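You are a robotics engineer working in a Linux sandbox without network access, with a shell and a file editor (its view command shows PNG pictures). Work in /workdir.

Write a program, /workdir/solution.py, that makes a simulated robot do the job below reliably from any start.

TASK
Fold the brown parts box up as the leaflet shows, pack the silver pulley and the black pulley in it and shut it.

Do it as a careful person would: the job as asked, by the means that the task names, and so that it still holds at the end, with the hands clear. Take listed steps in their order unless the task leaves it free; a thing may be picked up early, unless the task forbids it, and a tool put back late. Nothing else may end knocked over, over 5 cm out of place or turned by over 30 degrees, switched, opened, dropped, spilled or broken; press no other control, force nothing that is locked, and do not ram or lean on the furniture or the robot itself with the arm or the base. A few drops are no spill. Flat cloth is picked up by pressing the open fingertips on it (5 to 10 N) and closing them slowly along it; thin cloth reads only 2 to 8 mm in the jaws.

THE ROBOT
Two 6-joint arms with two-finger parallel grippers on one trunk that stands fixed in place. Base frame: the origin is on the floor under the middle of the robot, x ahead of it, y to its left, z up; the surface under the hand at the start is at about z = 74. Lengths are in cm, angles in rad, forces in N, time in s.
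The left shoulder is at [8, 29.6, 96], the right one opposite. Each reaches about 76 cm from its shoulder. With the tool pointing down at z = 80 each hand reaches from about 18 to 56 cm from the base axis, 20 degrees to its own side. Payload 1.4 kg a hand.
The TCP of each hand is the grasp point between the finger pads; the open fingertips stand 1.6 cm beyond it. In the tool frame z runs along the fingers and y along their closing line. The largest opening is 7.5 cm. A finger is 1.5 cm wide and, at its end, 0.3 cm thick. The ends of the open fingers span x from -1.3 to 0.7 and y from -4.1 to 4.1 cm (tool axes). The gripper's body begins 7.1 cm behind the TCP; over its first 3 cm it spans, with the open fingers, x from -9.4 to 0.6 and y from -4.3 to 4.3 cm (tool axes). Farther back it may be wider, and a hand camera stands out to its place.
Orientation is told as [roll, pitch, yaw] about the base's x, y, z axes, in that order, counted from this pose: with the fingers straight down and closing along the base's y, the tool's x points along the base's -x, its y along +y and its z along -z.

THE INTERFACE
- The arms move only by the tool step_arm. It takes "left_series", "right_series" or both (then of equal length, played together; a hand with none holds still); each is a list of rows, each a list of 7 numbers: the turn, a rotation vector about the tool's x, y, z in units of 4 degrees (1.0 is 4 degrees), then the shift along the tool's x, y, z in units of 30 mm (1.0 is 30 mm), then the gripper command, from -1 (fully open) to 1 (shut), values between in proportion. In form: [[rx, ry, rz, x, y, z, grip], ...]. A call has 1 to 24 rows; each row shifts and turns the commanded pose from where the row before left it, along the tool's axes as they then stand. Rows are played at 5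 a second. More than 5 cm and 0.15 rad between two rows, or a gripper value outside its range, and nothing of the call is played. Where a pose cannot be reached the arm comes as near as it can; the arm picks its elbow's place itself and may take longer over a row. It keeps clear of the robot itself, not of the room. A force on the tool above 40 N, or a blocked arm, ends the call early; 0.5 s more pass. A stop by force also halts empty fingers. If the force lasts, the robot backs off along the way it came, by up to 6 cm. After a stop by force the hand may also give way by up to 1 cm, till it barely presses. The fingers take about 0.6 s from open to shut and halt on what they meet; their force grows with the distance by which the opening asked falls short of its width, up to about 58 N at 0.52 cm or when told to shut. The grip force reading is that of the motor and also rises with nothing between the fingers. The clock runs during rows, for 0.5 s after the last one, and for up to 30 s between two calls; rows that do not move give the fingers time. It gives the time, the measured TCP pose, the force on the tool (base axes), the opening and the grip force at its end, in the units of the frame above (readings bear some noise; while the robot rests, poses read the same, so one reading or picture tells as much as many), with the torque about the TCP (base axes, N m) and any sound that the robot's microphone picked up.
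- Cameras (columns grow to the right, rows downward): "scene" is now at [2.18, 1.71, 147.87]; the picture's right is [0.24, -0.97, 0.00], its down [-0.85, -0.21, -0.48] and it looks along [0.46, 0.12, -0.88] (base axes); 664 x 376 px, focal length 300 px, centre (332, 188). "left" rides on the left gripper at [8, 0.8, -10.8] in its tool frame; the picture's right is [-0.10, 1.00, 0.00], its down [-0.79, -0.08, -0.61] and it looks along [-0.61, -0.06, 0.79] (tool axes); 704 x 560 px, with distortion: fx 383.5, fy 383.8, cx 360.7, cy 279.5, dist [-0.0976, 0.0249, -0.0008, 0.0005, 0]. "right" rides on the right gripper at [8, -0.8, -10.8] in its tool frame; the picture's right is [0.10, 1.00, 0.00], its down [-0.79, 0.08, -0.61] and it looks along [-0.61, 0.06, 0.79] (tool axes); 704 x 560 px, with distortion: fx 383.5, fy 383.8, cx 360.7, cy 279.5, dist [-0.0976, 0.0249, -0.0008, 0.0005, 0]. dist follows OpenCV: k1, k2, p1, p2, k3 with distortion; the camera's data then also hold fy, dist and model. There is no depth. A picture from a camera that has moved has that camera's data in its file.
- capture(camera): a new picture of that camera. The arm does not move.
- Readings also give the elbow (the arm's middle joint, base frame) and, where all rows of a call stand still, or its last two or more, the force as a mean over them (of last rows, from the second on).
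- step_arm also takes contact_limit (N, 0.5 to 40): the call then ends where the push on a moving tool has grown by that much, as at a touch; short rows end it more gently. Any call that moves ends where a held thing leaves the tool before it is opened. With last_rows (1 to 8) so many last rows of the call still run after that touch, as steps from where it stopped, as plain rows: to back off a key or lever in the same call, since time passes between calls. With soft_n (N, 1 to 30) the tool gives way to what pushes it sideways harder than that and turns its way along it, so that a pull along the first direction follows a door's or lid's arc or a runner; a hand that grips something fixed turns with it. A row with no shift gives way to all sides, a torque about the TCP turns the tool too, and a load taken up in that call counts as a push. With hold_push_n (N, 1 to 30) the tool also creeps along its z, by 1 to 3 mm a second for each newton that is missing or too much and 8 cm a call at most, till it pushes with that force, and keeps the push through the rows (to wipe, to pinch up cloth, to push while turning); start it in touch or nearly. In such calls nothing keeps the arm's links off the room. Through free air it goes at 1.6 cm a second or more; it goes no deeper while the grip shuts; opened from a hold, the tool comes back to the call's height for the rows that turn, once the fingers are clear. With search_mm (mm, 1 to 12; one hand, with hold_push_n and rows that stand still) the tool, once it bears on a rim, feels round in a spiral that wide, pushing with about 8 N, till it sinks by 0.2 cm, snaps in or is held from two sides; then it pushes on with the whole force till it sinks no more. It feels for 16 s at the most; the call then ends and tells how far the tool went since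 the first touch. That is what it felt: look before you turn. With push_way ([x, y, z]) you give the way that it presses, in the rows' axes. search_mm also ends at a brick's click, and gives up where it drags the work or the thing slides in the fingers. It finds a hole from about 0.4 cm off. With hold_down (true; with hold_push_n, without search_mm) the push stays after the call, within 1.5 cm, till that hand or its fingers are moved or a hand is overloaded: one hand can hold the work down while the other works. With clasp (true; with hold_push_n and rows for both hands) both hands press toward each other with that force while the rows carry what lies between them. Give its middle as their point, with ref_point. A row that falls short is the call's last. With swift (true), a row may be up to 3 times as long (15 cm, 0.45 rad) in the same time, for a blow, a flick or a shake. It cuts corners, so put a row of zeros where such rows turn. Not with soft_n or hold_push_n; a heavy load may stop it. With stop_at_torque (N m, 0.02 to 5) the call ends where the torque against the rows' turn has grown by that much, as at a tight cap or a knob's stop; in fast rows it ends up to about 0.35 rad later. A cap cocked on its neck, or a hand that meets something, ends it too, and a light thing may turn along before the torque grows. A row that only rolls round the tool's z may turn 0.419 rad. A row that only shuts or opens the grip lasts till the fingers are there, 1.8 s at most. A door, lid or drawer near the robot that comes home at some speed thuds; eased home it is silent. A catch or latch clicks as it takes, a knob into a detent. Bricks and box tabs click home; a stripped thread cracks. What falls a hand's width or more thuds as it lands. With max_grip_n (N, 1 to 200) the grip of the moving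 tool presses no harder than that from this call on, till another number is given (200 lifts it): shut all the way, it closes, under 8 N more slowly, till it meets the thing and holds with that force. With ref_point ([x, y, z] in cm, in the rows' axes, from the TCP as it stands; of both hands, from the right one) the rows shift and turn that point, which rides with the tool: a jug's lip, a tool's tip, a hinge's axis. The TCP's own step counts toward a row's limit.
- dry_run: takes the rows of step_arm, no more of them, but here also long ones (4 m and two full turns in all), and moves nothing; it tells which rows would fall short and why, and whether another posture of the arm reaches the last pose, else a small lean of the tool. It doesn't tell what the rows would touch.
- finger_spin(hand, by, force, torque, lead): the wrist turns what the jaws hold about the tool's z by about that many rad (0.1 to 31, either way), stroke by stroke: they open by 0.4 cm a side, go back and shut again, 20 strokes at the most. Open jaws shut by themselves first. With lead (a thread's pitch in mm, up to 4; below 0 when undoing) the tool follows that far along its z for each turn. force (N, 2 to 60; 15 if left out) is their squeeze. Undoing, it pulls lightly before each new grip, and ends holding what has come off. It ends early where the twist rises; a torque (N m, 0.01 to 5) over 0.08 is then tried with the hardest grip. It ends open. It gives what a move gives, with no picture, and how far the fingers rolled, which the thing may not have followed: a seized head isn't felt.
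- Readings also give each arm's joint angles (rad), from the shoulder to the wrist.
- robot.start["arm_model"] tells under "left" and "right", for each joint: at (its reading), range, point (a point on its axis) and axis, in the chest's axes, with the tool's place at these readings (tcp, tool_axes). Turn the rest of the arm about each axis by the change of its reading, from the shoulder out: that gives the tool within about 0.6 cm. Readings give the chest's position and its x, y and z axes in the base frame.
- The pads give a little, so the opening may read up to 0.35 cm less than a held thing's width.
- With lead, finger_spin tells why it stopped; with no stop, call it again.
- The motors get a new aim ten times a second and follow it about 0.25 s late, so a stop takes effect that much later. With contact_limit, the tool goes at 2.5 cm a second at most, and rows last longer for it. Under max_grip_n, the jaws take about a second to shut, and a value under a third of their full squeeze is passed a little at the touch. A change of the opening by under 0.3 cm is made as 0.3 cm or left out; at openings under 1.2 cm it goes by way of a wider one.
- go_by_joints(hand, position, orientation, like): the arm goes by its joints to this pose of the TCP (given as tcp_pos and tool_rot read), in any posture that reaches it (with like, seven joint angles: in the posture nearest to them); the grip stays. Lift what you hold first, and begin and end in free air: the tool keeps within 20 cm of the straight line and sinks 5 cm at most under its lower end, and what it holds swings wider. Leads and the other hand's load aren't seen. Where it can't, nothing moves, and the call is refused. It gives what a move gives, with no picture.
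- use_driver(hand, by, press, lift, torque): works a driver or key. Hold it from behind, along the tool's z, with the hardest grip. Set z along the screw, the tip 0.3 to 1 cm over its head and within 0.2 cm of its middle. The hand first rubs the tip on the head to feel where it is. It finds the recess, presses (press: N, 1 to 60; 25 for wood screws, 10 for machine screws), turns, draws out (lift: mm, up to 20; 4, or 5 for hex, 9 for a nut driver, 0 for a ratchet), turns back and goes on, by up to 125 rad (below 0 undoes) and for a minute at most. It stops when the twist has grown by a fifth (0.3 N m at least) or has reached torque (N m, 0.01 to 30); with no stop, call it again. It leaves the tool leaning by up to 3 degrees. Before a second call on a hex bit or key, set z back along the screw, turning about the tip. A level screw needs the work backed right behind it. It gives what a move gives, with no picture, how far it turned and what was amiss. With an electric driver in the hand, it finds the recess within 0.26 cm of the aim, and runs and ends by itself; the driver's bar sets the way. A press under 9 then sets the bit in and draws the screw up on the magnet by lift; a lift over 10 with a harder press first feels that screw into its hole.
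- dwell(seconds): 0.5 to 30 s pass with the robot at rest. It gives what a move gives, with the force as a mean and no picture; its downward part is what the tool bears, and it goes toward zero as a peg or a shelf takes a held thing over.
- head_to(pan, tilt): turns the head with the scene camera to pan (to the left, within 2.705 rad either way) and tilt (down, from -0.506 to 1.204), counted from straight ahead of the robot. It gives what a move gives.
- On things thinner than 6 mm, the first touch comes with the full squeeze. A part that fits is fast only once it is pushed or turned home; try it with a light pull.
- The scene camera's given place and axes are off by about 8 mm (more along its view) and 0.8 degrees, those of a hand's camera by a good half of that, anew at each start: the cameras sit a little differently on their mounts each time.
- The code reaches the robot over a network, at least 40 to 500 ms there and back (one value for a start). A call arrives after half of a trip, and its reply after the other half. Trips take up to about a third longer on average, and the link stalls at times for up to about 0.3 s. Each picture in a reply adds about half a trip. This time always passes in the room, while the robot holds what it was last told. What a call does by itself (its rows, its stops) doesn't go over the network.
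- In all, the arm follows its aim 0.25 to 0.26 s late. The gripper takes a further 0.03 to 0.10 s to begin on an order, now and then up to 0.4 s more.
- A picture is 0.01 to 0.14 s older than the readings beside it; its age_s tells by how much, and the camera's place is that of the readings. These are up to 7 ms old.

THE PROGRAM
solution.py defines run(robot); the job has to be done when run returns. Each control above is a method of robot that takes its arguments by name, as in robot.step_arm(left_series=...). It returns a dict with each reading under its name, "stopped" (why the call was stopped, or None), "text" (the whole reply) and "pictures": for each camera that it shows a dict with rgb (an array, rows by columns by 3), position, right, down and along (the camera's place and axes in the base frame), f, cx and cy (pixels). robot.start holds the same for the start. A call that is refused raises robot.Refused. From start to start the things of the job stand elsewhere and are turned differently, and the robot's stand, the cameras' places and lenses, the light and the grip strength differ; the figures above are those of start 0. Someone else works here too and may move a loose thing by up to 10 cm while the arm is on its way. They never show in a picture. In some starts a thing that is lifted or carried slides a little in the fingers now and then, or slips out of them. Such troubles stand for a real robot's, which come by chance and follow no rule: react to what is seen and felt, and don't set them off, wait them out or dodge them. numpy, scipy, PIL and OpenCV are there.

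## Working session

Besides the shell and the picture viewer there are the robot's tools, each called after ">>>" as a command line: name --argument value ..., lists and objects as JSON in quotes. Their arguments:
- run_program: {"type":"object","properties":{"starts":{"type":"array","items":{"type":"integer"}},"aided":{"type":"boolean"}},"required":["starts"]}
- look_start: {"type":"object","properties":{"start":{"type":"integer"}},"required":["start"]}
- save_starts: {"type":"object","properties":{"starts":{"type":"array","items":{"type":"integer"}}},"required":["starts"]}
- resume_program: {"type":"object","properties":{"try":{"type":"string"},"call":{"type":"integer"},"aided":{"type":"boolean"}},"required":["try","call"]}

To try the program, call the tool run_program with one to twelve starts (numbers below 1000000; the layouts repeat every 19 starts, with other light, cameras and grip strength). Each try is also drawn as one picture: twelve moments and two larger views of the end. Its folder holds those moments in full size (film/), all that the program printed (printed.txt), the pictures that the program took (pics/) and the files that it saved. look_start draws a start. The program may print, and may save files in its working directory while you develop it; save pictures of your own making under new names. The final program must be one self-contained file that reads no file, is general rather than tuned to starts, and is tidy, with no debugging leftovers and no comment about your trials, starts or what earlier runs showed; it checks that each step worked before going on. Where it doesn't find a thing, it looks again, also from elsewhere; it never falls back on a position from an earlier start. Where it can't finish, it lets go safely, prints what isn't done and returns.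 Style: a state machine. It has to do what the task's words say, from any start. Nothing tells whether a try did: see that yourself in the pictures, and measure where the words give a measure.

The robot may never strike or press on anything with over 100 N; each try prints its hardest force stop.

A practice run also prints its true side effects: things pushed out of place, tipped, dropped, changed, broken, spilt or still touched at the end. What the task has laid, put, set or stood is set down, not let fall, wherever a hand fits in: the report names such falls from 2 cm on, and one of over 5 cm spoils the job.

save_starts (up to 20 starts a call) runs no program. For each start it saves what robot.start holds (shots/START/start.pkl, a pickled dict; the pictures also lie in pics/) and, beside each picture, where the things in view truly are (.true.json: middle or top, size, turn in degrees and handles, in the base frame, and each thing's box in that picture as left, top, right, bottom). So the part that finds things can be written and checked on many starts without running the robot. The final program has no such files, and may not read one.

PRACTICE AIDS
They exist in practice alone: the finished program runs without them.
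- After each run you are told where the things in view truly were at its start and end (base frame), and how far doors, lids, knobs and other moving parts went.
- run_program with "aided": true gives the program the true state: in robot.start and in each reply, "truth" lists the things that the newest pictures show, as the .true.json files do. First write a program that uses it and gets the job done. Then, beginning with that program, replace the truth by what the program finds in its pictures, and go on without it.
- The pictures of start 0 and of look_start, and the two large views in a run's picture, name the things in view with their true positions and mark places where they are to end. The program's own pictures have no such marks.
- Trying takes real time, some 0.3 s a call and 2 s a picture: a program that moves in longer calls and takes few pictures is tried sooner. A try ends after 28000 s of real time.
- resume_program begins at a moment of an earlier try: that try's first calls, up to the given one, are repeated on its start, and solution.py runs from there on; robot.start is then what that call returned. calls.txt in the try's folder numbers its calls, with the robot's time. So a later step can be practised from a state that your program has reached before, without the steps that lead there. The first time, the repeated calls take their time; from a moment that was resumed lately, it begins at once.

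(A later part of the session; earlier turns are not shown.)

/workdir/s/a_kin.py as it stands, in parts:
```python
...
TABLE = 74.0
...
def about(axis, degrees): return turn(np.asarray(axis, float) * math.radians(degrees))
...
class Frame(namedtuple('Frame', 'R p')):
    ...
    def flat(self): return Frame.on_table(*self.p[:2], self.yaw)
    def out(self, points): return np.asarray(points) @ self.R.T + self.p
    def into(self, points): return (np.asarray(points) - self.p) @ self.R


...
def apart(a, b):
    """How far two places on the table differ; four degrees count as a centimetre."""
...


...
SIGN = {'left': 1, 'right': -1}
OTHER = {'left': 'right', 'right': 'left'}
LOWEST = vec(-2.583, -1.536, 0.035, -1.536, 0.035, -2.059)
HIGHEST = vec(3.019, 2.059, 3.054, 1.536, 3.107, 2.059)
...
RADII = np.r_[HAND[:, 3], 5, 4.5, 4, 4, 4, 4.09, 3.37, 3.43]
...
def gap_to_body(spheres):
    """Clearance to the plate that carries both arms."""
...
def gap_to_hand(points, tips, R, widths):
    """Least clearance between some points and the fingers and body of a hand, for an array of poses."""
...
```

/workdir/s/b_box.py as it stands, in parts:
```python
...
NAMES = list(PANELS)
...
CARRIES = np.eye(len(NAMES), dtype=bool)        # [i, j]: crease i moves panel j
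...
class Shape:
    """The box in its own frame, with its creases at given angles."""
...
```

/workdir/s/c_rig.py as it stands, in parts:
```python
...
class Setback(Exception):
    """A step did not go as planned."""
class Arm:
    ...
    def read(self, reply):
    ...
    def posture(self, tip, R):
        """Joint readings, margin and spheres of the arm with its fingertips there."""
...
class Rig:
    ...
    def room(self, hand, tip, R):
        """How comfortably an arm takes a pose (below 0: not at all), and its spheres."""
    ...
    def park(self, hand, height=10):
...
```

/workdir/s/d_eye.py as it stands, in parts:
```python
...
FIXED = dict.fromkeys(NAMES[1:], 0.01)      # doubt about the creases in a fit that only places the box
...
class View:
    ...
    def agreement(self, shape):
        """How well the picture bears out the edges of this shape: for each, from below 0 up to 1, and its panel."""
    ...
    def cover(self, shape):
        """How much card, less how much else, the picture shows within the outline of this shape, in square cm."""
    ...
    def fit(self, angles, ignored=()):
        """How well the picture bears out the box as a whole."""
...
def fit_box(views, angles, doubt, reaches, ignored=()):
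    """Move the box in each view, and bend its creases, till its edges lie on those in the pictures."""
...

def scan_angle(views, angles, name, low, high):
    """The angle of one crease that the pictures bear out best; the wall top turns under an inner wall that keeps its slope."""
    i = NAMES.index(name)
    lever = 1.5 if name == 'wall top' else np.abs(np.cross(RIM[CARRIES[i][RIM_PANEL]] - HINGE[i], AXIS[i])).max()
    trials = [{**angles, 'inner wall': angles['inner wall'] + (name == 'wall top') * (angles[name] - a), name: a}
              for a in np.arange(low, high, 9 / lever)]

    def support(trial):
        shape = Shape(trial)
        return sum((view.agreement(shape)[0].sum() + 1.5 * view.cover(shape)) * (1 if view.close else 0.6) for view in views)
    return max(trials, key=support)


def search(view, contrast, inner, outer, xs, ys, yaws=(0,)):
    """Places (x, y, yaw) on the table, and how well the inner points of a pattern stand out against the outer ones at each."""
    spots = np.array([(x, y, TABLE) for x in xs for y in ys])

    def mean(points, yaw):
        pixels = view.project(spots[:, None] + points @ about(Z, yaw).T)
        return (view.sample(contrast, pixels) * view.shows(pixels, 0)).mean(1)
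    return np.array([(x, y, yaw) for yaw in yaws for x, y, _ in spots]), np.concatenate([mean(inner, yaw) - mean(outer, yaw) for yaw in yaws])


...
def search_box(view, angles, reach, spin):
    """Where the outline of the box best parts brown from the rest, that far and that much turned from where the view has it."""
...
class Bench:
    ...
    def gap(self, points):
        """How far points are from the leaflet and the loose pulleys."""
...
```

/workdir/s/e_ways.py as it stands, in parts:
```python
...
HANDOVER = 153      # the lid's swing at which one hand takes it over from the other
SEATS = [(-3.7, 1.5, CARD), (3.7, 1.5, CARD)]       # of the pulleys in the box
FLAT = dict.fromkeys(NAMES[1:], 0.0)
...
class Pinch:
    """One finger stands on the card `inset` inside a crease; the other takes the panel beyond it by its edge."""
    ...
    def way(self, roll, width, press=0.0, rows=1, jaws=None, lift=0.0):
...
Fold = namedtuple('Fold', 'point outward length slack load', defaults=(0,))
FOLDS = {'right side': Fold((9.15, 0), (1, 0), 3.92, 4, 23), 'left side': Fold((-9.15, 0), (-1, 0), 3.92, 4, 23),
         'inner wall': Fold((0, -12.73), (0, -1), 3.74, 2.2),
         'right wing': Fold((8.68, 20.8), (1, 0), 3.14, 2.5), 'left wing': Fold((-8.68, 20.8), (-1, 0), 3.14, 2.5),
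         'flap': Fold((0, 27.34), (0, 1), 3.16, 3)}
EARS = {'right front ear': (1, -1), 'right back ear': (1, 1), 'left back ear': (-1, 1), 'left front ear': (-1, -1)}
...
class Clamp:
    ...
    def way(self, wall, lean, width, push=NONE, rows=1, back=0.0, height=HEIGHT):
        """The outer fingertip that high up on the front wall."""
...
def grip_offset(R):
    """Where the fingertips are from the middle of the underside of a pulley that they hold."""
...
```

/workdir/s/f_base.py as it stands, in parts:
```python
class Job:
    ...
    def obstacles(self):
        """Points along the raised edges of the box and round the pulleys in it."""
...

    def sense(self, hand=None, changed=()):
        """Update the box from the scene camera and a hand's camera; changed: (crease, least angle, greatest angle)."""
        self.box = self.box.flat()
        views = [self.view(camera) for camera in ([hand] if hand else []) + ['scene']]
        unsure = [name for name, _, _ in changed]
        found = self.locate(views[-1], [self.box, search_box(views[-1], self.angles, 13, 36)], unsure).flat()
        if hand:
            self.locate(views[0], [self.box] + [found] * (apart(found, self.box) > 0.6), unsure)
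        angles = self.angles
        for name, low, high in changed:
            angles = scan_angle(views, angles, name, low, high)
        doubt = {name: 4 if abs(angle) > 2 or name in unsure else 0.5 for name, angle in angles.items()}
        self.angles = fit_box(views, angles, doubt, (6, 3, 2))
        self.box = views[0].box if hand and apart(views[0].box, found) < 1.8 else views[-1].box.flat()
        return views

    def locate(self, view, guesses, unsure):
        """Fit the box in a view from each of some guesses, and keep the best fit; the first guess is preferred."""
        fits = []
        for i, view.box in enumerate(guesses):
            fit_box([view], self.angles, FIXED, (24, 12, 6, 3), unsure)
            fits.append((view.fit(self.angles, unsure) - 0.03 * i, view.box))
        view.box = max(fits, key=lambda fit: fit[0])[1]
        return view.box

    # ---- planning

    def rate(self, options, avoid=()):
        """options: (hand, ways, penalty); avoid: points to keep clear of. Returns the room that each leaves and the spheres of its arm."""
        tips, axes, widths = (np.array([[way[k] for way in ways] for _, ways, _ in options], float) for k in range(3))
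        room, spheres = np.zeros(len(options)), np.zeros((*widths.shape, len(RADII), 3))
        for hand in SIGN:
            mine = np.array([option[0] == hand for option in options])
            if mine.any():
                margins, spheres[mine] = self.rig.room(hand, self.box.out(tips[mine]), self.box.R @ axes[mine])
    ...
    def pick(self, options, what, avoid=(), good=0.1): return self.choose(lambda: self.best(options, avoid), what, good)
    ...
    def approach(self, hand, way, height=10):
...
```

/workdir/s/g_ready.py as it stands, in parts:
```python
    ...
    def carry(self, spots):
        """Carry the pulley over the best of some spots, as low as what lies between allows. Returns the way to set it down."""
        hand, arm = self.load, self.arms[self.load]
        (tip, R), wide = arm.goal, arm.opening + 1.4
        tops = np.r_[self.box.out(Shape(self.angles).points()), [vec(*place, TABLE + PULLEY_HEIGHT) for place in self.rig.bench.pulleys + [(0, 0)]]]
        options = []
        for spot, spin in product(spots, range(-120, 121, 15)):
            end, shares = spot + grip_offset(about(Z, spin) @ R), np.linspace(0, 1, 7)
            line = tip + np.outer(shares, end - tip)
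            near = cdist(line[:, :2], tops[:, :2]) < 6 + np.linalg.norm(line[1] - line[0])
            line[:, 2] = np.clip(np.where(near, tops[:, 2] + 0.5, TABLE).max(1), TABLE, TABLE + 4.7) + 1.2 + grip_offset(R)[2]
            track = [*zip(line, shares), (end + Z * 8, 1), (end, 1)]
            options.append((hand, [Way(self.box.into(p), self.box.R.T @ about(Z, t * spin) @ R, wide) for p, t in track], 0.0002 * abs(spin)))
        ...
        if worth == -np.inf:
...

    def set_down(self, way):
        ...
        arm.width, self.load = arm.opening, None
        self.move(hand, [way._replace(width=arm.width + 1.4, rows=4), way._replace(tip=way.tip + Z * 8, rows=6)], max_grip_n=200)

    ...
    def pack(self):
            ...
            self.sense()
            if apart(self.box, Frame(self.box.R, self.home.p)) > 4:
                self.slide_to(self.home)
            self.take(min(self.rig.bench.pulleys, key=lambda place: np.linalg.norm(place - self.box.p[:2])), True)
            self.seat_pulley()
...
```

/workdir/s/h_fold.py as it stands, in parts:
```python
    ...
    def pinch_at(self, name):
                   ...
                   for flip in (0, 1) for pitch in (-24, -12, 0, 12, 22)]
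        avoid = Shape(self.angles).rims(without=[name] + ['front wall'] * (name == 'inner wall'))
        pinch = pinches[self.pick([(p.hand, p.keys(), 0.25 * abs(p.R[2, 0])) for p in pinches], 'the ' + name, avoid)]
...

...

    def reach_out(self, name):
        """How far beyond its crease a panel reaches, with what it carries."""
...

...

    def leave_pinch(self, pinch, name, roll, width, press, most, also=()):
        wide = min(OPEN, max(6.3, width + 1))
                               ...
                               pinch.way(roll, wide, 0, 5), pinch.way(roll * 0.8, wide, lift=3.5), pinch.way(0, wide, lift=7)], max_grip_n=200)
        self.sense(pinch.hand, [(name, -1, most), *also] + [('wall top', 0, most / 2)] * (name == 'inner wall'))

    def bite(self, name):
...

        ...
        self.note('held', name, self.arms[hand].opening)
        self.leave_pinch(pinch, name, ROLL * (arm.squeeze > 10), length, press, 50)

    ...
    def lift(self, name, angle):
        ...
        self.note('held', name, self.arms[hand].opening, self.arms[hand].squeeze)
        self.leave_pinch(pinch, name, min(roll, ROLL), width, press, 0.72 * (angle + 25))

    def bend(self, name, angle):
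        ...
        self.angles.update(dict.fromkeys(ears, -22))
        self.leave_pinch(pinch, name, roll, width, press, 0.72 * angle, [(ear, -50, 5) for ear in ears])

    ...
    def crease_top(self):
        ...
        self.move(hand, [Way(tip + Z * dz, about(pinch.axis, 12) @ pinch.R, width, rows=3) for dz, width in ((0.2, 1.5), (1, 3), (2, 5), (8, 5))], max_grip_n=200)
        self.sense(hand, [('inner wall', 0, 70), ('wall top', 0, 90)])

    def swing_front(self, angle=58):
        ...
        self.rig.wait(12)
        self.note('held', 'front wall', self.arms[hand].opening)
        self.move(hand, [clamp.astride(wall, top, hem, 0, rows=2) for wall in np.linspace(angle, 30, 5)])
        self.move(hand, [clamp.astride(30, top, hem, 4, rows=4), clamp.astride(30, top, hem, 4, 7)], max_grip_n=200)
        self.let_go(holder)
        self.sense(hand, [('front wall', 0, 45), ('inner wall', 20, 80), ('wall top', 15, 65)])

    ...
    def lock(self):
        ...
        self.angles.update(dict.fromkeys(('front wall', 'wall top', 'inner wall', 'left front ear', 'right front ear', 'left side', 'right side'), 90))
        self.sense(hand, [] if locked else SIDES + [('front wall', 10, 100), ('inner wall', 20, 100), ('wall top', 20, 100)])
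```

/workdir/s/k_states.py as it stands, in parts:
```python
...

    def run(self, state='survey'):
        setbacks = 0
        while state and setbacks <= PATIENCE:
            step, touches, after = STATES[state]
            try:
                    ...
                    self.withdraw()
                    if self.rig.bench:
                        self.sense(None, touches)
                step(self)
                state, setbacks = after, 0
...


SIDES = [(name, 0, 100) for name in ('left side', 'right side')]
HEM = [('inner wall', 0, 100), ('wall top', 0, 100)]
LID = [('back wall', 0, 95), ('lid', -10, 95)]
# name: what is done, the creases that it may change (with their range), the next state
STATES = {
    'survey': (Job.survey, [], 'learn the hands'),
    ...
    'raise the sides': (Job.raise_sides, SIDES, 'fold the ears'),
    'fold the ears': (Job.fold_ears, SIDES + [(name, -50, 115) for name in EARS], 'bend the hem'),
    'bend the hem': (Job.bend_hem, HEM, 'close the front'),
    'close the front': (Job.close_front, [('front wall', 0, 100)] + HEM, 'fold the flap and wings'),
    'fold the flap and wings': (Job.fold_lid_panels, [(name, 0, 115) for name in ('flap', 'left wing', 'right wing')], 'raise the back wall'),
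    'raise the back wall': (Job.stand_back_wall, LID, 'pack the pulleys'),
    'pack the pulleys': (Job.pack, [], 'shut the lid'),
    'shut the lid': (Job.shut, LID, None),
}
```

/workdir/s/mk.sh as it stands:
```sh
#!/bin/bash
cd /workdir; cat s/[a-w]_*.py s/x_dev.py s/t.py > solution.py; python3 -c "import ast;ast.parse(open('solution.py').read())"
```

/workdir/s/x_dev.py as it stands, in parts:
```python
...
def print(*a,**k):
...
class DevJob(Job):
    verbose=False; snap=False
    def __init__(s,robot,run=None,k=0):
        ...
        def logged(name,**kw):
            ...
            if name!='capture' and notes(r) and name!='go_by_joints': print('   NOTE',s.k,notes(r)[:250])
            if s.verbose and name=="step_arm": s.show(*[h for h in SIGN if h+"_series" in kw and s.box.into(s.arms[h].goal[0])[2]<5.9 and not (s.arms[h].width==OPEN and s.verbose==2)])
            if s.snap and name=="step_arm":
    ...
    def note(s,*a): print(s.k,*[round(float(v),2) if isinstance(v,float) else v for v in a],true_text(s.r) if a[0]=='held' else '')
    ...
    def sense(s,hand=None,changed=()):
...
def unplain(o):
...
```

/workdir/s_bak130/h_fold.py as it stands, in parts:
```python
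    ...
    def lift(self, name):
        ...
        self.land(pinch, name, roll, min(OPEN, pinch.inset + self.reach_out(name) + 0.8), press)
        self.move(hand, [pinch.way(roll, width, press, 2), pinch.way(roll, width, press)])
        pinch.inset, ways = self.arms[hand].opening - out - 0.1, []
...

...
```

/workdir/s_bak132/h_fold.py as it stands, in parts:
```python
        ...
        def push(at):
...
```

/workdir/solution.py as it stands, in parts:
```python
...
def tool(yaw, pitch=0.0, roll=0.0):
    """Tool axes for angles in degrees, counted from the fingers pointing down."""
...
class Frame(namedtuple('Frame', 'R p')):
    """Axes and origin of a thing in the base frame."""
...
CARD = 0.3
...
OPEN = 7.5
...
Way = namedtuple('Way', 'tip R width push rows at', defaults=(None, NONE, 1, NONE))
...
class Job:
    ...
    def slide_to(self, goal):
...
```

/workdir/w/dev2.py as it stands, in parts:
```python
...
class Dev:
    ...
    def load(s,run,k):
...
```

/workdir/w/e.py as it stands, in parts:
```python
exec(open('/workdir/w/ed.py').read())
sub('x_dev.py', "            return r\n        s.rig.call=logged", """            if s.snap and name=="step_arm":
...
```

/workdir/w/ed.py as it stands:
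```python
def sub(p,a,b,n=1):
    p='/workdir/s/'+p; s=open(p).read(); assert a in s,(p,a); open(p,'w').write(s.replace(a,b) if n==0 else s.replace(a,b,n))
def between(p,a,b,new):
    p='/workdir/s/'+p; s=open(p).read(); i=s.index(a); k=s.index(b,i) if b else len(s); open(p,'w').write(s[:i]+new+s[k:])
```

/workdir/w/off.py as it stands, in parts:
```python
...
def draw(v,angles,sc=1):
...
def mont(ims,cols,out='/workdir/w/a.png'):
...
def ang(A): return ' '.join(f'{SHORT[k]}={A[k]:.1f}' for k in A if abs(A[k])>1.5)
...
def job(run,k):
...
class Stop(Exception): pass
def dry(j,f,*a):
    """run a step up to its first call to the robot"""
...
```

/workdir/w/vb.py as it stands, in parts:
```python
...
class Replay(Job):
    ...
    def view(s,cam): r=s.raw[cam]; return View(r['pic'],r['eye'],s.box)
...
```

```bash
cd /workdir; cat > w/vs2.py <<'E'
exec(open('/workdir/w/vb.py').read().split("if __name__")[0])
ims=[]
for a in sys.argv[1:]:
    r,k=a.split(':'); r=r.split('_'); f='/workdir/runs/%s_start%s/sense_%03d.pkl'%(r[0],r[1],int(k))
    d=unplain(pickle.load(open(f,'rb'))); j=Replay(d); ch=[c[0] for c in d['changed']]; T=d['angles']
    for k,v in T.items():
        if k not in ch and abs(j.angles[k]-v)>6: j.angles[k]=v
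    hand=[r['cam'] for r in d['raw'] if r['cam']!='scene']; b0=j.box.flat()
    views=j.sense(hand[0] if hand else None,d['changed']); print(a,'before',ang(d['before'][1]),'\n  got',ang(j.angles),'\n  true',ang(T),'hand box',b0.into(views[0].box.p),'scene box',b0.into(views[1].box.p),'true box',b0.into(d['box'].p))
    ims.append(draw(views[0],{**j.angles,**T},1))
mont(ims,2)
E
python3 w/vs2.py 158_29:779 158_22:552
```

```text
158_29:779 before RS=76.2 RFE=-22.0 RBE=-22.0 
  got RS=95.9 
  true RS=75.6 hand box [0.03 0.98 1.05] scene box [-1.03 -0.08 -0.  ] true box [-2.02 -2.29  0.  ]
158_22:552 before LS=80.4 RS=88.9 LFE=-22.0 RFE=-20.3 LBE=-22.0 RBE=-22.2 
  got LS=100.2 RS=90.4 LFE=2.8 RFE=-21.0 LBE=-2.2 RBE=-22.2 
  true LS=80.2 RS=89.3 RBE=-20.2 RFE=-19.8 hand box [1.03 1.17 0.99] scene box [2.24 0.45 0.01] true box [1.09 0.61 0.  ]
```

View /workdir/w/a.png

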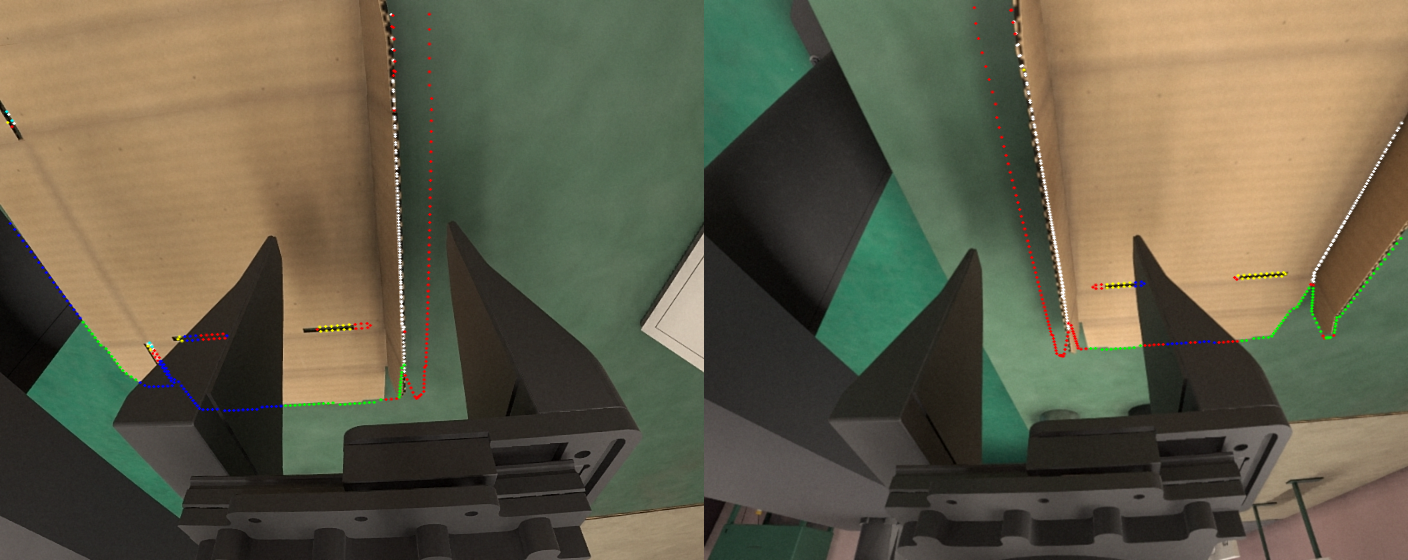

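```bash
cd /workdir; python3 - <<'E'
exec(open('/workdir/w/ed.py').read())
between('f_base.py',"    def sense(self","    # ---- planning",'''    def sense(self, hand=None, changed=()):
        """Update the box from the scene camera and a hand's camera; changed: (crease, least angle, greatest angle)."""
        self.box = self.box.flat()
        views = [self.view(camera) for camera in ([hand] if hand else []) + ['scene']]
        unsure, fits = [name for name, _, _ in changed], []
        found = self.locate(views[-1], [self.box, search_box(views[-1], self.angles, 13, 36)], unsure)
        for first in self.placings(views[0], [self.box, found.flat()], unsure) if hand else [found]:
            views[-1].box, views[0].box, angles = found, first, self.angles
            for name, low, high in changed:
                angles = scan_angle(views, angles, name, low, high)
            angles = fit_box(views, angles, {name: 4 if abs(angle) > 2 or name in unsure else 0.5 for name, angle in angles.items()}, (6, 3, 2))
            fits.append((support(views, angles) - 15 * (views[0].box.p[2] - TABLE) ** 2 - 3 * len(fits), angles, views[0].box, views[-1].box))
        _, self.angles, views[0].box, views[-1].box = max(fits, key=lambda fit: fit[0])
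        self.box = views[0].box if hand and apart(views[0].box, found.flat()) < 1.8 else views[-1].box.flat()
        return views

    def placings(self, view, guesses, unsure):
        """The different places at which fits of the box in a view end, from some guesses."""
        places = []
        for reaches, view.box in product(((24, 12, 6, 3), (6, 3)), guesses):
            fit_box([view], self.angles, FIXED, reaches, unsure)
            places += [view.box] * all(apart(view.box, place) > 0.4 for place in places)
        return places

    def locate(self, view, guesses, unsure):
        """Fit the box in a view from each of some guesses, and keep the best fit; the first guess is preferred."""
        fits = []
        for i, view.box in enumerate(guesses):
            fit_box([view], self.angles, FIXED, (24, 12, 6, 3), unsure)
            fits.append((view.fit(self.angles, unsure) - 0.03 * i, view.box))
        view.box = max(fits, key=lambda fit: fit[0])[1]
        return view.box

''')
between('d_eye.py',"\n    def support(trial):","def search(view",'''    return max(trials, key=lambda trial: support(views, trial))


''')
sub('d_eye.py',"def scan_angle(",'''def support(views, angles):
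    """How well some pictures bear out the box with its creases at these angles."""
    shape = Shape(angles)
    return sum((view.agreement(shape)[0].sum() + 1.5 * view.cover(shape)) * (1 if view.close else 0.6) for view in views)


def scan_angle(''')
E
grep -n "locate(" s/*.py; grep -n -A12 "^def scan_angle" s/d_eye.py;  grep -n -A3 "def apart" s/*.py
time WIDE=1 OMP_NUM_THREADS=1 OPENBLAS_NUM_THREADS=1 python3 w/vb.py '158_*,174_*,175_*' all
```

```text
s/f_base.py:29:        found = self.locate(views[-1], [self.box, search_box(views[-1], self.angles, 13, 36)], unsure)
s/f_base.py:48:    def locate(self, view, guesses, unsure):
174:def scan_angle(views, angles, name, low, high):
175-    """The angle of one crease that the pictures bear out best; the wall top turns under an inner wall that keeps its slope."""
176-    i = NAMES.index(name)
177-    lever = 1.5 if name == 'wall top' else np.abs(np.cross(RIM[CARRIES[i][RIM_PANEL]] - HINGE[i], AXIS[i])).max()
178-    trials = [{**angles, 'inner wall': angles['inner wall'] + (name == 'wall top') * (angles[name] - a), name: a}
179-              for a in np.arange(low, high, 9 / lever)]
180-    return max(trials, key=lambda trial: support(views, trial))
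181-
182-
183-def search(view, contrast, inner, outer, xs, ys, yaws=(0,)):
184-    """Places (x, y, yaw) on the table, and how well the inner points of a pattern stand out against the outer ones at each."""
185-    spots = np.array([(x, y, TABLE) for x in xs for y in ys])
186-
s/a_kin.py:53:def apart(a, b):
s/a_kin.py-54-    """How far two places on the table differ; four degrees count as a centimetre."""
s/a_kin.py-55-    return math.hypot(*(a.p - b.p)[:2], (a.yaw - b.yaw) / 4)
s/a_kin.py-56-
158_22:699 S LS 71/80 0.80
158_29:584 S LS 30/0 0.57
158_29:598 H RFE -16/0 0.90 0.74
158_33:496 H LBE 2/-5 0.49 0.72
158_33:510 H LBE -2/-10 0.49 0.71
158_35:380 S RS 28/89 0.55
158_35:624 H RS 81/89 0.49 0.46
158_35:662 H RS 82/89 0.47 0.44
158_35:735 H LFE -10/-19 0.39 0.80
158_35:1027 H IW 84/95 0.32 0.50
175_35:1047 H FW 11/31 IW 99/87 0.17 0.47
hand FL 0/5 FW 1/37 IW 2/14 LBE 2/46 LFE 1/46 LS 0/69 LW 0/6 RBE 0/7 RFE 1/7 RS 2/65 RW 0/8
scene BW 0/1 LID 0/1 LS 2/10 RS 1/3
217 cases, mean 1.9s
real	3m35.628s
user	6m33.977s
sys	0m1.890s
```

```bash
cd /workdir; python3 - <<'E'
exec(open('/workdir/w/ed.py').read())
sub('h_fold.py',"""    def leave_pinch(self, pinch, name, roll, width, press, most, also=()):""","""    def leave_pinch(self, pinch, name, roll, width, press, also=()):""")
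sub('h_fold.py',"""        self.sense(pinch.hand, [(name, -1, most), *also] + [('wall top', 0, most / 2)] * (name == 'inner wall'))""",
"""        self.sense(pinch.hand, [(name, -1, 112), *also] + [('wall top', -1, 45)] * (name == 'inner wall'))""")
sub('h_fold.py',"length, press, 50)","length, press)")
sub('h_fold.py',"width, press, 0.72 * (angle + 25))","width, press)")
sub('h_fold.py',"press, 0.72 * angle, [(ear","press, [(ear")
sub('h_fold.py',"""    def reach_out(self, name):""","""    def inspect(self, name):
        \"\"\"Look along a panel from above, and find the angles of its crease and of those that it carries anew.\"\"\"
        options = [(hand, [Pinch(FOLDS[name], hand, 0, flip, pitch).way(0, 6, lift=8)], 0.002 * abs(pitch)) for hand in SIGN for flip in (0, 1) for pitch in (-24, -12, 0, 12, 22)]
        hand, ways, _ = options[self.pick(options, 'the ' + name, self.obstacles(), 0)]
        self.rig.park(OTHER[hand])
        self.approach(hand, ways[0])
        self.sense(hand, [(crease, -50 if crease in EARS else -1, 112) for crease in NAMES if CARRIES[NAMES.index(name), NAMES.index(crease)]][::-1 if name == 'inner wall' else 1]
                   + [('wall top', -1, 80)] * (name == 'inner wall'))

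    def reach_out(self, name):""".replace("[::-1 if name == 'inner wall' else 1]",""))
sub('h_fold.py',"""        self.sense(hand, [('front wall', 0, 45), ('inner wall', 20, 80), ('wall top', 15, 65)])""","""        self.sense(None, [('front wall', 20, 45)] if held else [])""")
sub('h_fold.py',"""        self.note('held', 'front wall', self.arms[hand].opening)
""","""        self.note('held', 'front wall', self.arms[hand].opening)
        held = 0.12 < self.arms[hand].opening < 0.6
""")
sub('h_fold.py',"[('inner wall', 0, 70), ('wall top', 0, 90)]","[('inner wall', 0, 100), ('wall top', 20, 55)]")
sub('e_ways.py',"""'inner wall': Fold((0, -12.73), (0, -1), 3.74, 2.2),""","""'inner wall': Fold((0, -12.73), (0, -1), 3.74, 2.2), 'front wall': Fold((0, -8.16), (0, -1), 3.91, 3),""")
between('k_states.py',"SIDES = [","STATES = {","""SIDES = ['left side', 'right side']
LID_PANELS = ['flap', 'left wing', 'right wing']
# name: what is done, the panels that are looked at anew after a setback, the next state
""")
sub('k_states.py',"SIDES + [(name, -50, 115) for name in EARS]","SIDES")
sub('k_states.py',"(Job.bend_hem, HEM,","(Job.bend_hem, ['inner wall'],")
sub('k_states.py',"[('front wall', 0, 100)] + HEM","['front wall']")
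sub('k_states.py',"[(name, 0, 115) for name in ('flap', 'left wing', 'right wing')]","LID_PANELS")
sub('k_states.py',"Job.stand_back_wall, LID,","Job.stand_back_wall, [],")
sub('k_states.py',"Job.shut, LID,","Job.shut, [],")
sub('k_states.py',"""                    if self.rig.bench:
                        self.sense(None, touches)
""","""                    self.take_stock(state, panels)
""")
sub('k_states.py',"step, touches, after","step, panels, after")
sub('k_states.py',"""    def run(self""","""    def take_stock(self, state, panels):
        if self.rig.bench:
            self.sense(None, [('back wall', 0, 95), ('lid', -10, 95)] if state in ('raise the back wall', 'shut the lid') else [])
        for name in panels:
            self.inspect(name)

    def run(self""")
sub('h_fold.py',"""        self.sense(hand, [] if locked else SIDES + [('front wall', 10, 100), ('inner wall', 20, 100), ('wall top', 20, 100)])""",
"""        if not locked:
            self.angles.update({'front wall': 60, 'wall top': 55, 'inner wall': 65})
            raise Setback('the tabs have not clicked home')
        self.sense(hand)""")
E
cat s/j_lid.py | sed -n 1,90p; cat > w/o3.py <<'E'
exec(open('/workdir/w/off.py').read())
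j=job('158_start33',1165)
print(j.box.p,j.box.yaw,j.home.p,j.home.yaw,ang(j.angles),j.seats,j.rig.bench.leaflet.p)
def best(options,avoid=()):
    for i,(h,ways,_) in enumerate(options):
        tips=np.array([w.tip for w in ways]); R=np.array([w.R for w in ways])
        m=j.rig.room(h,j.box.out(tips),j.box.R@R)[0]; g=gap_to_hand(avoid,tips,R,np.array([w.width for w in ways]))
        print(i*15-120,m.min().round(2),m.argmin(),g.min().round(2),g.argmin())
    raise Stop()
j.best=best; j.load='right'; j.arms['right'].opening=4.9
try: j.carry(j.box.out([SEATS[1]]))
except Stop: pass
E
python3 w/o3.py; grep -n -A22 "^def gap_to_hand" s/a_kin.py
```

```text
    # ---- the lid

    def swing(self): return self.angles['back wall'] + self.angles['lid']

    def raise_back(self):
        """Take the lid by a wing and swing it up, so that the back wall stands; the other hand holds the floor down."""
        def way(grip, swing, width=0.0, back=0.0, rows=1, pull=0.0):
            _, side, y = grip
            wing, lid = Shape(self.angles).frame(side + ' wing'), lid_frame(swing, self.angles['lid'])
            R = lid.R @ about(Y, 8 * SIGN[side]) @ lid.R.T @ about(X, np.interp(swing, (0, 45, 75), (-10, -10, 12))) @ tool(-90)
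            point = wing.out(vec(-SIGN[side] * (8.68 + 1.2), y, 0)) - Z * CARD / 2
            return Way(lid.out(point) - R[:, 2] * back, R, width, lid.R[:, 1] * pull, rows)
        now, grips, rims = max(0, self.swing()), list(product(SIGN, SIGN, (18.5, 20, 21.5))), self.obstacles()
        options = [(g[0], [way(g, now, 4, 7)] + [way(g, swing) for swing in (now, 50, 75)] + [way(g, 42, 4, 8)], 0.01 * (g[2] - 18.5)) for g in grips]
        holds = [(hand, [Way(vec(x, y, CARD + tip_drop(R, 0)) + off, R, 0.0) for off in (-8 * R[:, 2], NONE, -2 * Z)], 0.001 * lean + 0.015 * (1 - y))
                 for hand in SIGN for R, lean in upright_tools() for x in (-4.5, 0, 4.5) for y in (-3, -1, 1)]
        i, j = self.choose(lambda: self.best_pair(options, holds, (), rims), 'the lid', 0)
        grip, hand, (holder, (_, hold, _), _) = grips[i], grips[i][0], holds[j]
        self.note('raise', grip, holder, hold.tip, hold.R[:, 2])
        self.rig.park(hand)
        self.hold_down(holder, hold, 22)
        self.hover(hand, way(grip, now, 4, 7))
        self.steer(hand, [way(grip, now, 4, rows=4)], tries=2)
        self.move(hand, [way(grip, now, rows=7)], max_grip_n=10)
        for stage in np.array_split(np.linspace(now, 75, 16), 4):
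            self.steer(hand, [way(grip, swing, pull=2) for swing in stage], axes=(0.5, 0.5, 0.5))
            self.note('held')
        self.rig.wait(15)
        self.move(hand, [way(grip, swing) for swing in np.linspace(75, 42, 7)])
        self.move(hand, [way(grip, 42, 4, rows=5), way(grip, 42, 4, 8)], max_grip_n=200)
        self.let_go(holder)
        self.rig.rest()
        self.sense(None, [('back wall', 0, 95), ('lid', -10, 20)])

    def plan_closing(self):
        pushers = [Pusher(*choice, self.angles['lid']) for choice in product(SIGN, range(-120, 121, 30), (45, 55), (-6, -3, 0, 3, 6))]
        guides = [Guide(*choice) for choice in product(SIGN, (0, 180), (-20, -10, 0, 10), (-3, 0, 3))]
        alone = [(p.hand, [p.on_lid(self.swing(), 2), p.on_lid(75), p.on_lid(110)], 0) for p in pushers]
        pushing = [(p.hand, [p.on_lid(HANDOVER), p.on_wall(0)], 0.003 * (55 - p.slant) + 0.0003 * abs(p.yaw)) for p in pushers]
        guiding = [(g.hand, [g.way(HANDOVER, 3, 5), g.way(HANDOVER, 3), g.way(172), g.way(180, roll=-4)], 0.002 * abs(g.pitch)) for g in guides]

        def plan():
            cramped = 0.22 - self.worth(self.rate(alone)[0], 0)
            return self.best_pair([(hand, ways, penalty + more) for (hand, ways, penalty), more in zip(pushing, cramped)], guiding)
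        i, j = self.choose(plan, 'the lid', -0.12)
        return pushers[i], guides[j]

    def push_lid(self, pusher):
        hand, now = pusher.hand, min(self.swing(), 140)
        start = pusher.on_lid(now, 2)
        behind = start.tip + Y * (4 * cosd(now) + 2)
        self.hover(hand, start._replace(tip=behind + Z * 6), 22, False)
        self.steer(hand, [start._replace(tip=behind), start], max_grip_n=200)
        for stage in np.array_split(np.linspace(now, HANDOVER, 28), 7):
            self.steer(hand, [pusher.on_lid(swing) for swing in stage], axes=(0.5, 0.5, 0.5))
            self.note('held')
        self.angles.update({'back wall': 90, 'lid': HANDOVER - 90})

    def close_lid(self):
        """One hand pushes the lid over from behind and then backs the box. The other takes the lid over, bends the flap
        in with its front finger and leads it down behind the front wall, where its spring keeps the lid shut."""
        pusher, guide = self.plan_closing()
        backer, hand, x = pusher.hand, guide.hand, guide.x
        self.note('close', pusher, guide)
        self.rig.park(hand)
        self.push_lid(pusher)
        self.approach(hand, guide.way(HANDOVER, 3, 5), 18)
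        self.mark('hover')
        self.steer(hand, [guide.way(HANDOVER + 2, 3, rows=5)], tries=2, max_grip_n=200)
        self.move(backer, [pusher.on_lid(HANDOVER, 2), pusher.on_wall(x, vec(0, 2, 5))])
        self.steer(backer, [pusher.on_wall(x, Y * 1.2, rows=4), pusher.on_wall(x, Y * 0.3, rows=3)])
        self.mark('backed')
        for ahead, pull in ((2, 0), (1.3, 2), (0.6, 4), (0, 6), (0, 7)):
            self.rig.move({backer: [pusher.on_wall(x, push=pull, rows=3)], hand: [guide.way(HANDOVER + 4, ahead, pull=pull, rows=3)]}, self.box)
        self.note('held')
        for swing in np.linspace(HANDOVER + 6, 172, 6):
            self.steer(hand, [guide.way(swing, pull=7, rows=2)], axes=Z)
        self.mark('tucked')
        self.rig.move({backer: [pusher.on_wall(x, push=1, rows=4)], hand: [guide.way(173, 1.0, roll=14, rows=4)]}, self.box)
        self.note('held')
        for swing, ahead, roll, press in ((173, 1.8, 9, 0), (174, 2, 2, 0), (177, 2, -4, 2), (180, 2, -6, 6), (180, 2, -6, 14)):
            self.steer(hand, [guide.way(swing, ahead, roll=roll, press=press, rows=4)], axes=Y)
        self.move(backer, [pusher.on_wall(x, Y * 1.5, rows=3), pusher.on_wall(x, vec(0, 4, 9))])
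        self.rig.wait(15)
        self.mark('pressed')
        self.let_go(hand)
        self.rig.rest()
        self.angles.update({'lid': 88, 'flap': 90})
        self.sense(None, LID)

[41.05  3.27 74.  ] 1.4821851480218342 [40.  3. 74.] 0.0 LS=88.3 RS=82.8 LFE=83.5 RFE=82.4 LBE=88.3 RBE=94.6 FW=89.4 WT=92.0 IW=86.7 BW=29.3 LW=98.6 RW=89.3 FL=48.1 [(-3.7, 1.5, 0.3)] [68.5 19.  74. ]
-120 -0.99 3 0.99 8
-105 -0.88 4 1.6 8
-90 -1.07 4 2.03 8
-75 -0.92 5 1.68 8
-60 -1.02 5 1.15 8
-45 -1.01 6 0.45 8
-30 -0.73 7 0.16 8
-15 -0.45 6 0.55 8
0 -0.17 6 0.85 8
15 0.01 7 0.72 8
30 -0.08 7 0.62 8
45 -0.18 7 0.58 8
60 -0.28 7 0.82 8
75 -0.37 7 1.17 8
90 -0.45 7 1.98 8
105 -0.5 7 1.12 8
120 -0.53 7 0.82 8
130:def gap_to_hand(points, tips, R, widths):
131-    """Least clearance between some points and the fingers and body of a hand, for an array of poses."""
132-    x, y, z = np.moveaxis(np.einsum('...ji,...nj->...ni', R, points - tips[..., None, :]), -1, 0)
133-    aside = np.abs(y) - widths[..., None] / 2
134-    finger = np.max([z, x - 0.85, (-x - 0.75 + 0.8 * z) / 1.28, -aside, aside - 0.3 + 0.2 * z, -z - 9], 0)
135-    return np.minimum(finger, np.max([z + 8.9, x - 1, -x - 9.2, np.abs(y) - 4.9], 0)).min(-1)
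136-
137-
138-def tip_drop(R, width):
139-    """How far the lowest corner of the fingertips lies under their middle."""
140-    return 0.7 * abs(R[2, 0]) + (width / 2 + 0.15) * abs(R[2, 1])
141-
```

```bash
cd /workdir; sed -n 1,95p s/g_ready.py; cat > w/o3.py <<'E'
exec(open('/workdir/w/off.py').read())
j=job('158_start33',1165)
tip,R=j.arms['right'].goal; print(tip,R,LOWEST,HIGHEST)
for spin in (-30,0,15,30,60):
    for dz in (1,9):
        p=j.box.out(SEATS[1])+Z*dz; q,m,sp=j.arms['right'].posture(p,about(Z,spin)@R); print(spin,dz,q,round(m,2),gap_to_body(sp).round(1),(j.rig.bench.gap(sp)-RADII).min().round(1))
E
python3 w/o3.py
```

```text
    # ---- getting ready

    def survey(self):
        """Find the blank and what stands round it with the scene camera."""
        self.rig.rest()
        for pan, tilt in ((0.1, 1.02), (0.45, 0.95), (-0.3, 0.95)):
            self.rig.call('head_to', pan=pan, tilt=tilt)
            self.scene, self.box = None, Frame.on_table(42, 15, 0)
            view = self.view('scene')
            view.box = search_box(view, self.angles, 22, 60)
            fit_box([view], self.angles, FIXED, (24, 12, 6, 3))
            if view.fit(self.angles) > 0.45:
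                self.box, self.rig.bench = view.box.flat(), Bench(view)
                return self.spot_pulleys(view)
        raise Setback('the blank is not in sight')

    def viewpoints(self, hand, height, count=8):
        """Poses in which a hand's camera sees much of the blank, with the joints as different as may be."""
        arm, random = self.arms[hand], np.random.default_rng(0)
        tips = random.uniform((27, -15, TABLE + height), (56, 40, TABLE + height + 5), (2500, 3))
        axes = np.array([tool(*angles) for angles in random.uniform((-120, -30, -28), (120, 20, 28), (len(tips), 3))])
        seen = arm.mount.into(np.einsum('nji,nkj->nki', axes, self.box.out(RIM[RIM_CREASE == 0][::4]) - tips[:, None]) + TIP)
        u, v = np.moveaxis(np.abs(seen[..., :2] / np.maximum(seen[..., 2:], 0.1) + [0, 0.3]), -1, 0)
        merit = np.sum((u < 0.8) * (v < 0.36) * np.minimum(1, 25 / np.linalg.norm(seen, axis=-1)), 1) * (self.rig.room(hand, tips, axes)[0] > 0.2)
        good = np.argsort(-merit)[:max(20, np.sum(merit > 0.55 * merit.max()))]
        joints, chosen = arm.posture(tips[good], axes[good])[0] * [2, 2, 2, 1, 1, 0.7], [0]
        while len(chosen) < count:
            chosen.append(np.argmax(cdist(joints, joints[chosen]).min(1)))
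        return [(tips[i], axes[i]) for i in good[chosen]]

    def calibrate(self, hand, height):
        """Learn from a hand's pictures of the blank where its camera and fingertips truly are."""
        arm, sightings = self.arms[hand], []
        first = not arm.offset.any()
        for tip, R in self.viewpoints(hand, height):
            self.rig.travel(hand, tip, R, OPEN)
            view = self.view(hand)
            arm.find_fingertips(view)
            view.play = vec(0.08, 0.08, 0.1, 3, 3, 2)
            if first:
                view.box = search_box(view, self.angles, 6, 9)
            fit_box([view], self.angles, FIXED, (40, 24, 24, 12, 6, 3, 2))
            self.note('sighting', hand, view.fit(self.angles), self.box.into(view.box.p), np.degrees(rotvec(view.box.R @ self.box.R.T)))
            if view.fit(self.angles) > 0.45:
                sightings.append((arm.q, view.camera_for(self.box)))
                if first:
                    arm.calibrate(sightings)
        self.rig.park(hand)
        before = self.box
        self.sense()
        if apart(self.box, before) > 0.7 or len(sightings) < 4:
            arm.forget(first)
            raise Setback(f'the {hand} hand has not seen the blank well')
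        self.box = before
        self.note('calibrated', hand, arm.calibrate(sightings), np.degrees(arm.offset), arm.shift, len(arm.apexes), np.std(arm.apexes, 0))

    def calibrate_scene(self):
        view = self.view('scene')
        view.play = vec(0.015, 0.015, 0.06, 1.5, 1.5, 1)
        fit_box([view], self.angles, FIXED, (24, 12, 6, 3, 2))
        self.scene = view.camera_for(self.box)

    def best_place(self, y):
        """The place on the mat near that line where the box suits both hands best."""
        places = [Frame.on_table(x, y + dy, yaw) for x in np.arange(32, 46, 0.5) for dy in (0, -3, 3) for yaw in range(-12, 13, 3)]
        places.sort(key=lambda place: abs(place.p[0] - 40) + abs(place.p[1] - y) / 2 + abs(place.yaw) / 4)
        return next(filter(self.fits, places), self.box)

    # ---- the pulleys

    def spot_pulleys(self, view=None):
        """Note where the pulleys lie that have not been set down in the box."""
        if view is None:
            self.rig.rest()
        places = self.rig.bench.spot_pulleys(view or self.view('scene'), self.arms.values())
        self.note('pulleys', places)
        if len(places) < 2:
            raise Setback('a pulley is not in sight')

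        def near(place, seat): return np.linalg.norm(place - self.box.out(seat)[:2]) < 3
        self.seats = [seat for seat in self.seats if any(near(place, seat) for place in places)]
        self.rig.bench.pulleys = [place for place in places if not any(near(place, seat) for seat in self.seats)]

    def grasp_at(self, place, upright):
        """The best hand and tool axes for a pulley at a place, and their worth."""
        grasps = [(hand, tool(yaw, pitch)) for hand in SIGN for yaw in range(-180, 180, 15) for pitch in ((0, -10, 10) if upright else (0, -15, -28, -40, 15, 28))]
        options = [(hand, [Way(self.box.into(vec(*place, TABLE) + grip_offset(R) + Z * dz), self.box.R.T @ R, OPEN) for dz in (0, 8)],
                    0.15 * abs(R[2, 0]) + 0.15 * (hand == 'left')) for hand, R in grasps]
        bench, loose = self.rig.bench, self.rig.bench.pulleys
        bench.pulleys = [other for other in loose if other is not place]
        others = [vec(*other, TABLE) + ring(PULLEY_RADIUS, z) for other in bench.pulleys for z in (1, PULLEY_HEIGHT)]
        worth, i = self.best(options, np.concatenate([self.obstacles(), *map(self.box.into, others)]))
        bench.pulleys = loose
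        return *grasps[i], worth

[ 47.9 -26.3  76.1] [[-0.  1.  0.]
 [ 1.  0.  0.]
 [ 0.  0. -1.]] [-2.58 -1.54  0.04 -1.54  0.04 -2.06] [3.02 2.06 3.05 1.54 3.11 2.06]
-30 1 [0.68 1.09 1.01 1.09 1.56 2.79] -0.73 18.1 19.2
-30 9 [0.68 1.01 0.85 1.34 1.56 2.79] -0.73 19.7 22.6
0 1 [0.65 1.16 0.87 1.16 1.56 2.23] -0.17 17.0 19.3
0 9 [0.65 1.11 0.65 1.43 1.56 2.23] -0.17 18.0 22.7
15 1 [0.64 1.23 0.73 1.23 1.56 1.96] 0.1 15.8 18.9
15 9 [0.64 1.24 0.41 1.55 1.56 1.96] -0.01 15.8 22.3
30 1 [0.63 1.34 0.52 1.33 1.56 1.69] 0.05 13.9 18.9
30 9 [0.63 1.32 0.25 1.63 1.56 1.69] -0.09 14.2 22.3
60 1 [0.64 1.47 0.25 1.47 1.56 1.18] -0.16 11.3 18.4
60 9 [0.64 1.33 0.25 1.62 1.56 1.18] -0.29 14.0 21.8
```

```bash
cd /workdir; grep -n -A16 "^MARK 650 >" runs/158_start33/log.txt | cut -c1-220; grep -h "NOTE" runs/158_*/log.txt runs/171*/log.txt | sed 's/NOTE [0-9]*//; s/[0-9.]\+/N/g' | cut -c1-110 | sort | uniq -c | sort -rn | head -20; grep -n STIFFNESS s/a_kin.py; grep -h -B3 "40 N\|force" runs/158_*/log.txt | grep -v MARK | cut -c1-170 | head -50
```

```text
235:MARK 650 > bend the hem t=1661 LS=89 LFE=88 RFE=92 LBE=86 RBE=93 B(44.3,7.0,74.2,3.0,0)
236-650 worth the inner wall 0.12 
237-650 pinch inner wall left [  0.   -12.73   0.3 ] -24.0 
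238-   NOTE 659 stopped in row 18 (left hand): the arm was blocked (hand on something outside); the commanded pose is now the measured one
239-bend the hem: the move was cut short (stopped in row 18 (left hand): the arm was blocked (hand on something outside); the commanded pose is now the measured one)
240-MARK 659 setback t=1691 LS=89 RS=92 LFE=88 RFE=92 RBE=92 B(44.2,6.6,74.2,3.0,0)
241-  see 664 None [-0.5   0.35  0.  ] 508/0.67 IW=-0 WT=-0
242-664 worth the inner wall 0.12 
243-664 pinch inner wall left [  0.   -12.73   0.3 ] -24.0 
244-   NOTE 673 stopped in row 18 (left hand): the arm was blocked (hand on something outside); the commanded pose is now the measured one
245-bend the hem: the move was cut short (stopped in row 18 (left hand): the arm was blocked (hand on something outside); the commanded pose is now the measured one)
246-MARK 673 setback t=1727 LS=89 RS=92 LFE=88 RFE=92 RBE=92 IW=3 B(44.2,6.1,74.2,3.0,0)
247-  see 678 None [-0.47  0.33  0.  ] 507/0.66 IW=0 WT=0
248-678 worth the inner wall 0.12 
249-678 pinch inner wall left [  0.   -12.73   0.3 ] -24.0 
250-   NOTE 687 stopped in row 18 (left hand): the arm was blocked (hand on something outside); the commanded pose is now the measured one
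251-bend the hem: the move was cut short (stopped in row 18 (left hand): the arm was blocked (hand on something outside); the commanded pose is now the measured one)
      5     stopped in row N (left hand): the force on the tool passed its limit at N N (the readings are from after t
      3     stopped in row N (left hand): the held thing left the tool; the commanded pose is now the measured one
      3     stopped in row N (left hand): the arm was blocked (hand on something outside); the commanded pose is now t
      2     stopped in row N (right hand): the held thing left the tool; the commanded pose is now the measured one
      1     stopped in row N (right hand): the arm was blocked (hand on something outside); the commanded pose is now 
      1     right hand out of reach, approached as far as the arm can: row N (row N: the arm would meet the robot's bo
      1     left hand out of reach, approached as far as the arm can: row N (row N: the arm would meet the robot's bod
      1     heard: click, click
64:STIFFNESS = vec(80, 80, 80, 10, 10, 10)         # N m per rad
225 worth the right side 0.22 
225 pinch right side left [9.15 4.   0.3 ] 0.0 
   NOTE 233 stopped in row 18 (left hand): the force on the tool passed its limit at 40 N (the readings are from after the stop); the commanded pose is now the measured o
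raise the sides: the move was cut short (stopped in row 18 (left hand): the force on the tool passed its limit at 40 N (the readings are from after the stop); the command
--
567 worth the right side 0.19 
567 pinch right side left [9.15 4.   0.3 ] 0.0 
577 holding 43.64 2.7 1.49 
   NOTE 580 stopped in row 6 (left hand): the force on the tool passed its limit at 40 N (the readings are from after the stop); the commanded pose is now the measured on
raise the sides: the move was cut short (stopped in row 6 (left hand): the force on the tool passed its limit at 40 N (the readings are from after the stop); the commande
--
raise the sides: the left side does not stay up
  see 440 None [-0.44  0.32  0.  ] 491/0.69 LS=80 RS=92 BAD RBE 0 true -43
--
524 relocate the right front ear -0.04 (array([38.,  8.]), 0.0) 0.1 
524 drag 1 True 0.21 {'right': array([-3. , -2. ,  0.3]), 'left': array([ 0.  , 20.  ,  0.48])} 
  see 540 None [-0.5  0.3  0. ] 479/0.69 BAD LBE -1 true -14 BAD RBE 0 true -43
--
370 worth the left side 0.22 
370 pinch left side left [-9.15  0.    0.3 ] 0.0 
   NOTE 376 stopped in row 8 (left hand): the force on the tool passed its limit at 40 N (the readings are from after the stop); the commanded pose is now the measured on
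raise the sides: the move was cut short (stopped in row 8 (left hand): the force on the tool passed its limit at 40 N (the readings are from after the stop); the commande
--
1027 worth the front wall 0.22 
1027 pinch front wall left [ 0.   -8.16  0.3 ] 0.0 
  see 1031 left [ 1.04 -1.   -0.25] 393/0.15 464/0.39
   NOTE 1035 stopped in row 1 (left hand): the force on the tool passed its limit at 40 N (the readings are from after the stop); the commanded pose is now the measured o
close the front: the move was cut short (stopped in row 1 (left hand): the force on the tool passed its limit at 40 N (the readings are from after the stop); the commande
```

```bash
cd /workdir; python3 - <<'E'
exec(open('/workdir/w/ed.py').read())
sub('j_lid.py',"self.sense(None, LID)","self.sense(None, LID_CREASES)")
sub('k_states.py',"[('back wall', 0, 95), ('lid', -10, 95)] if state","LID_CREASES if state")
sub('k_states.py',"LID_PANELS = [","LID_CREASES = [('back wall', 0, 95), ('lid', -10, 95)]\nLID_PANELS = [")
sub('e_ways.py',"SEATS = [(-3.7, 1.5, CARD), (3.7, 1.5, CARD)] ","SEATS = [(-3.7, 1.2, CARD), (3.1, -1.0, CARD)]")
sub('g_ready.py',"(end + Z * 8, 1), (end, 1)]","(end + Z * 6.5, 1), (end, 1)]")
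sub('g_ready.py',"way._replace(tip=way.tip + Z * 8, rows=6)], max_grip_n=200)","way._replace(tip=way.tip + Z * 6.5, rows=6)], max_grip_n=200)")
sub('g_ready.py',"""            if apart(self.box, Frame(self.box.R, self.home.p)) > 4:
                self.slide_to(self.home)
""","""            self.pick([('right', [Way(seat + grip_offset(tool(yaw)) + Z * dz, tool(yaw), OPEN) for dz in (0, 6.5)], 0) for seat in SEATS[1:] for yaw in range(-180, 180, 10)],
                      'into the box', good=0.12)
""")
sub('x_dev.py',"""            if s.verbose and name=="step_arm":""","""            if name=='step_arm':
                for h in SIGN:
                    F=np.array(r[h+'_ft_force'])
                    if np.linalg.norm(F)>34: print('   force',s.k,h,F.round(0),s.arms[h].push.round(0))
            if s.k>s.limit: raise SystemExit('too many calls')
            if s.verbose and name=="step_arm":""")
sub('x_dev.py',"verbose=False; snap=False","verbose=False; snap=False; limit=1600")
E
cat > s/t.py <<'E'


PATIENCE=3
def run(robot):
    try: DevJob(robot).run()
    except SystemExit as e: print(e)
E
sh s/mk.sh; cat > w/o3.py <<'E'
exec(open('/workdir/w/off.py').read())
j=job('158_start33',1132)
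j.spot_pulleys=lambda:None; j.sense=lambda *a:None
dry(j,'pack')
j=job('158_start33',760)
for n in ('front wall','left side','flap','left wing'): dry(j,'inspect',n)
j=job('158_start33',1165); j.load='right'; j.arms['right'].opening=4.9
dry(j,'carry',j.box.out([SEATS[1]]))
E
python3 w/o3.py; python3 -m pyflakes solution.py 2>/dev/null | head
```

```text
1132 worth into the box 0.2 
1132 grasp right [ 36.  -25.5] [-0.  1.  0.] 0.22 
  0.0s
760 worth the front wall 0.2 
  0.0s
760 worth the left side 0.22 
  0.0s
760 worth the flap 0.22 
  0.0s
760 worth the left wing 0.22 
  0.0s
1165 put 0.14 [ 3.1 -1.   0.9] 
  0.0s
```

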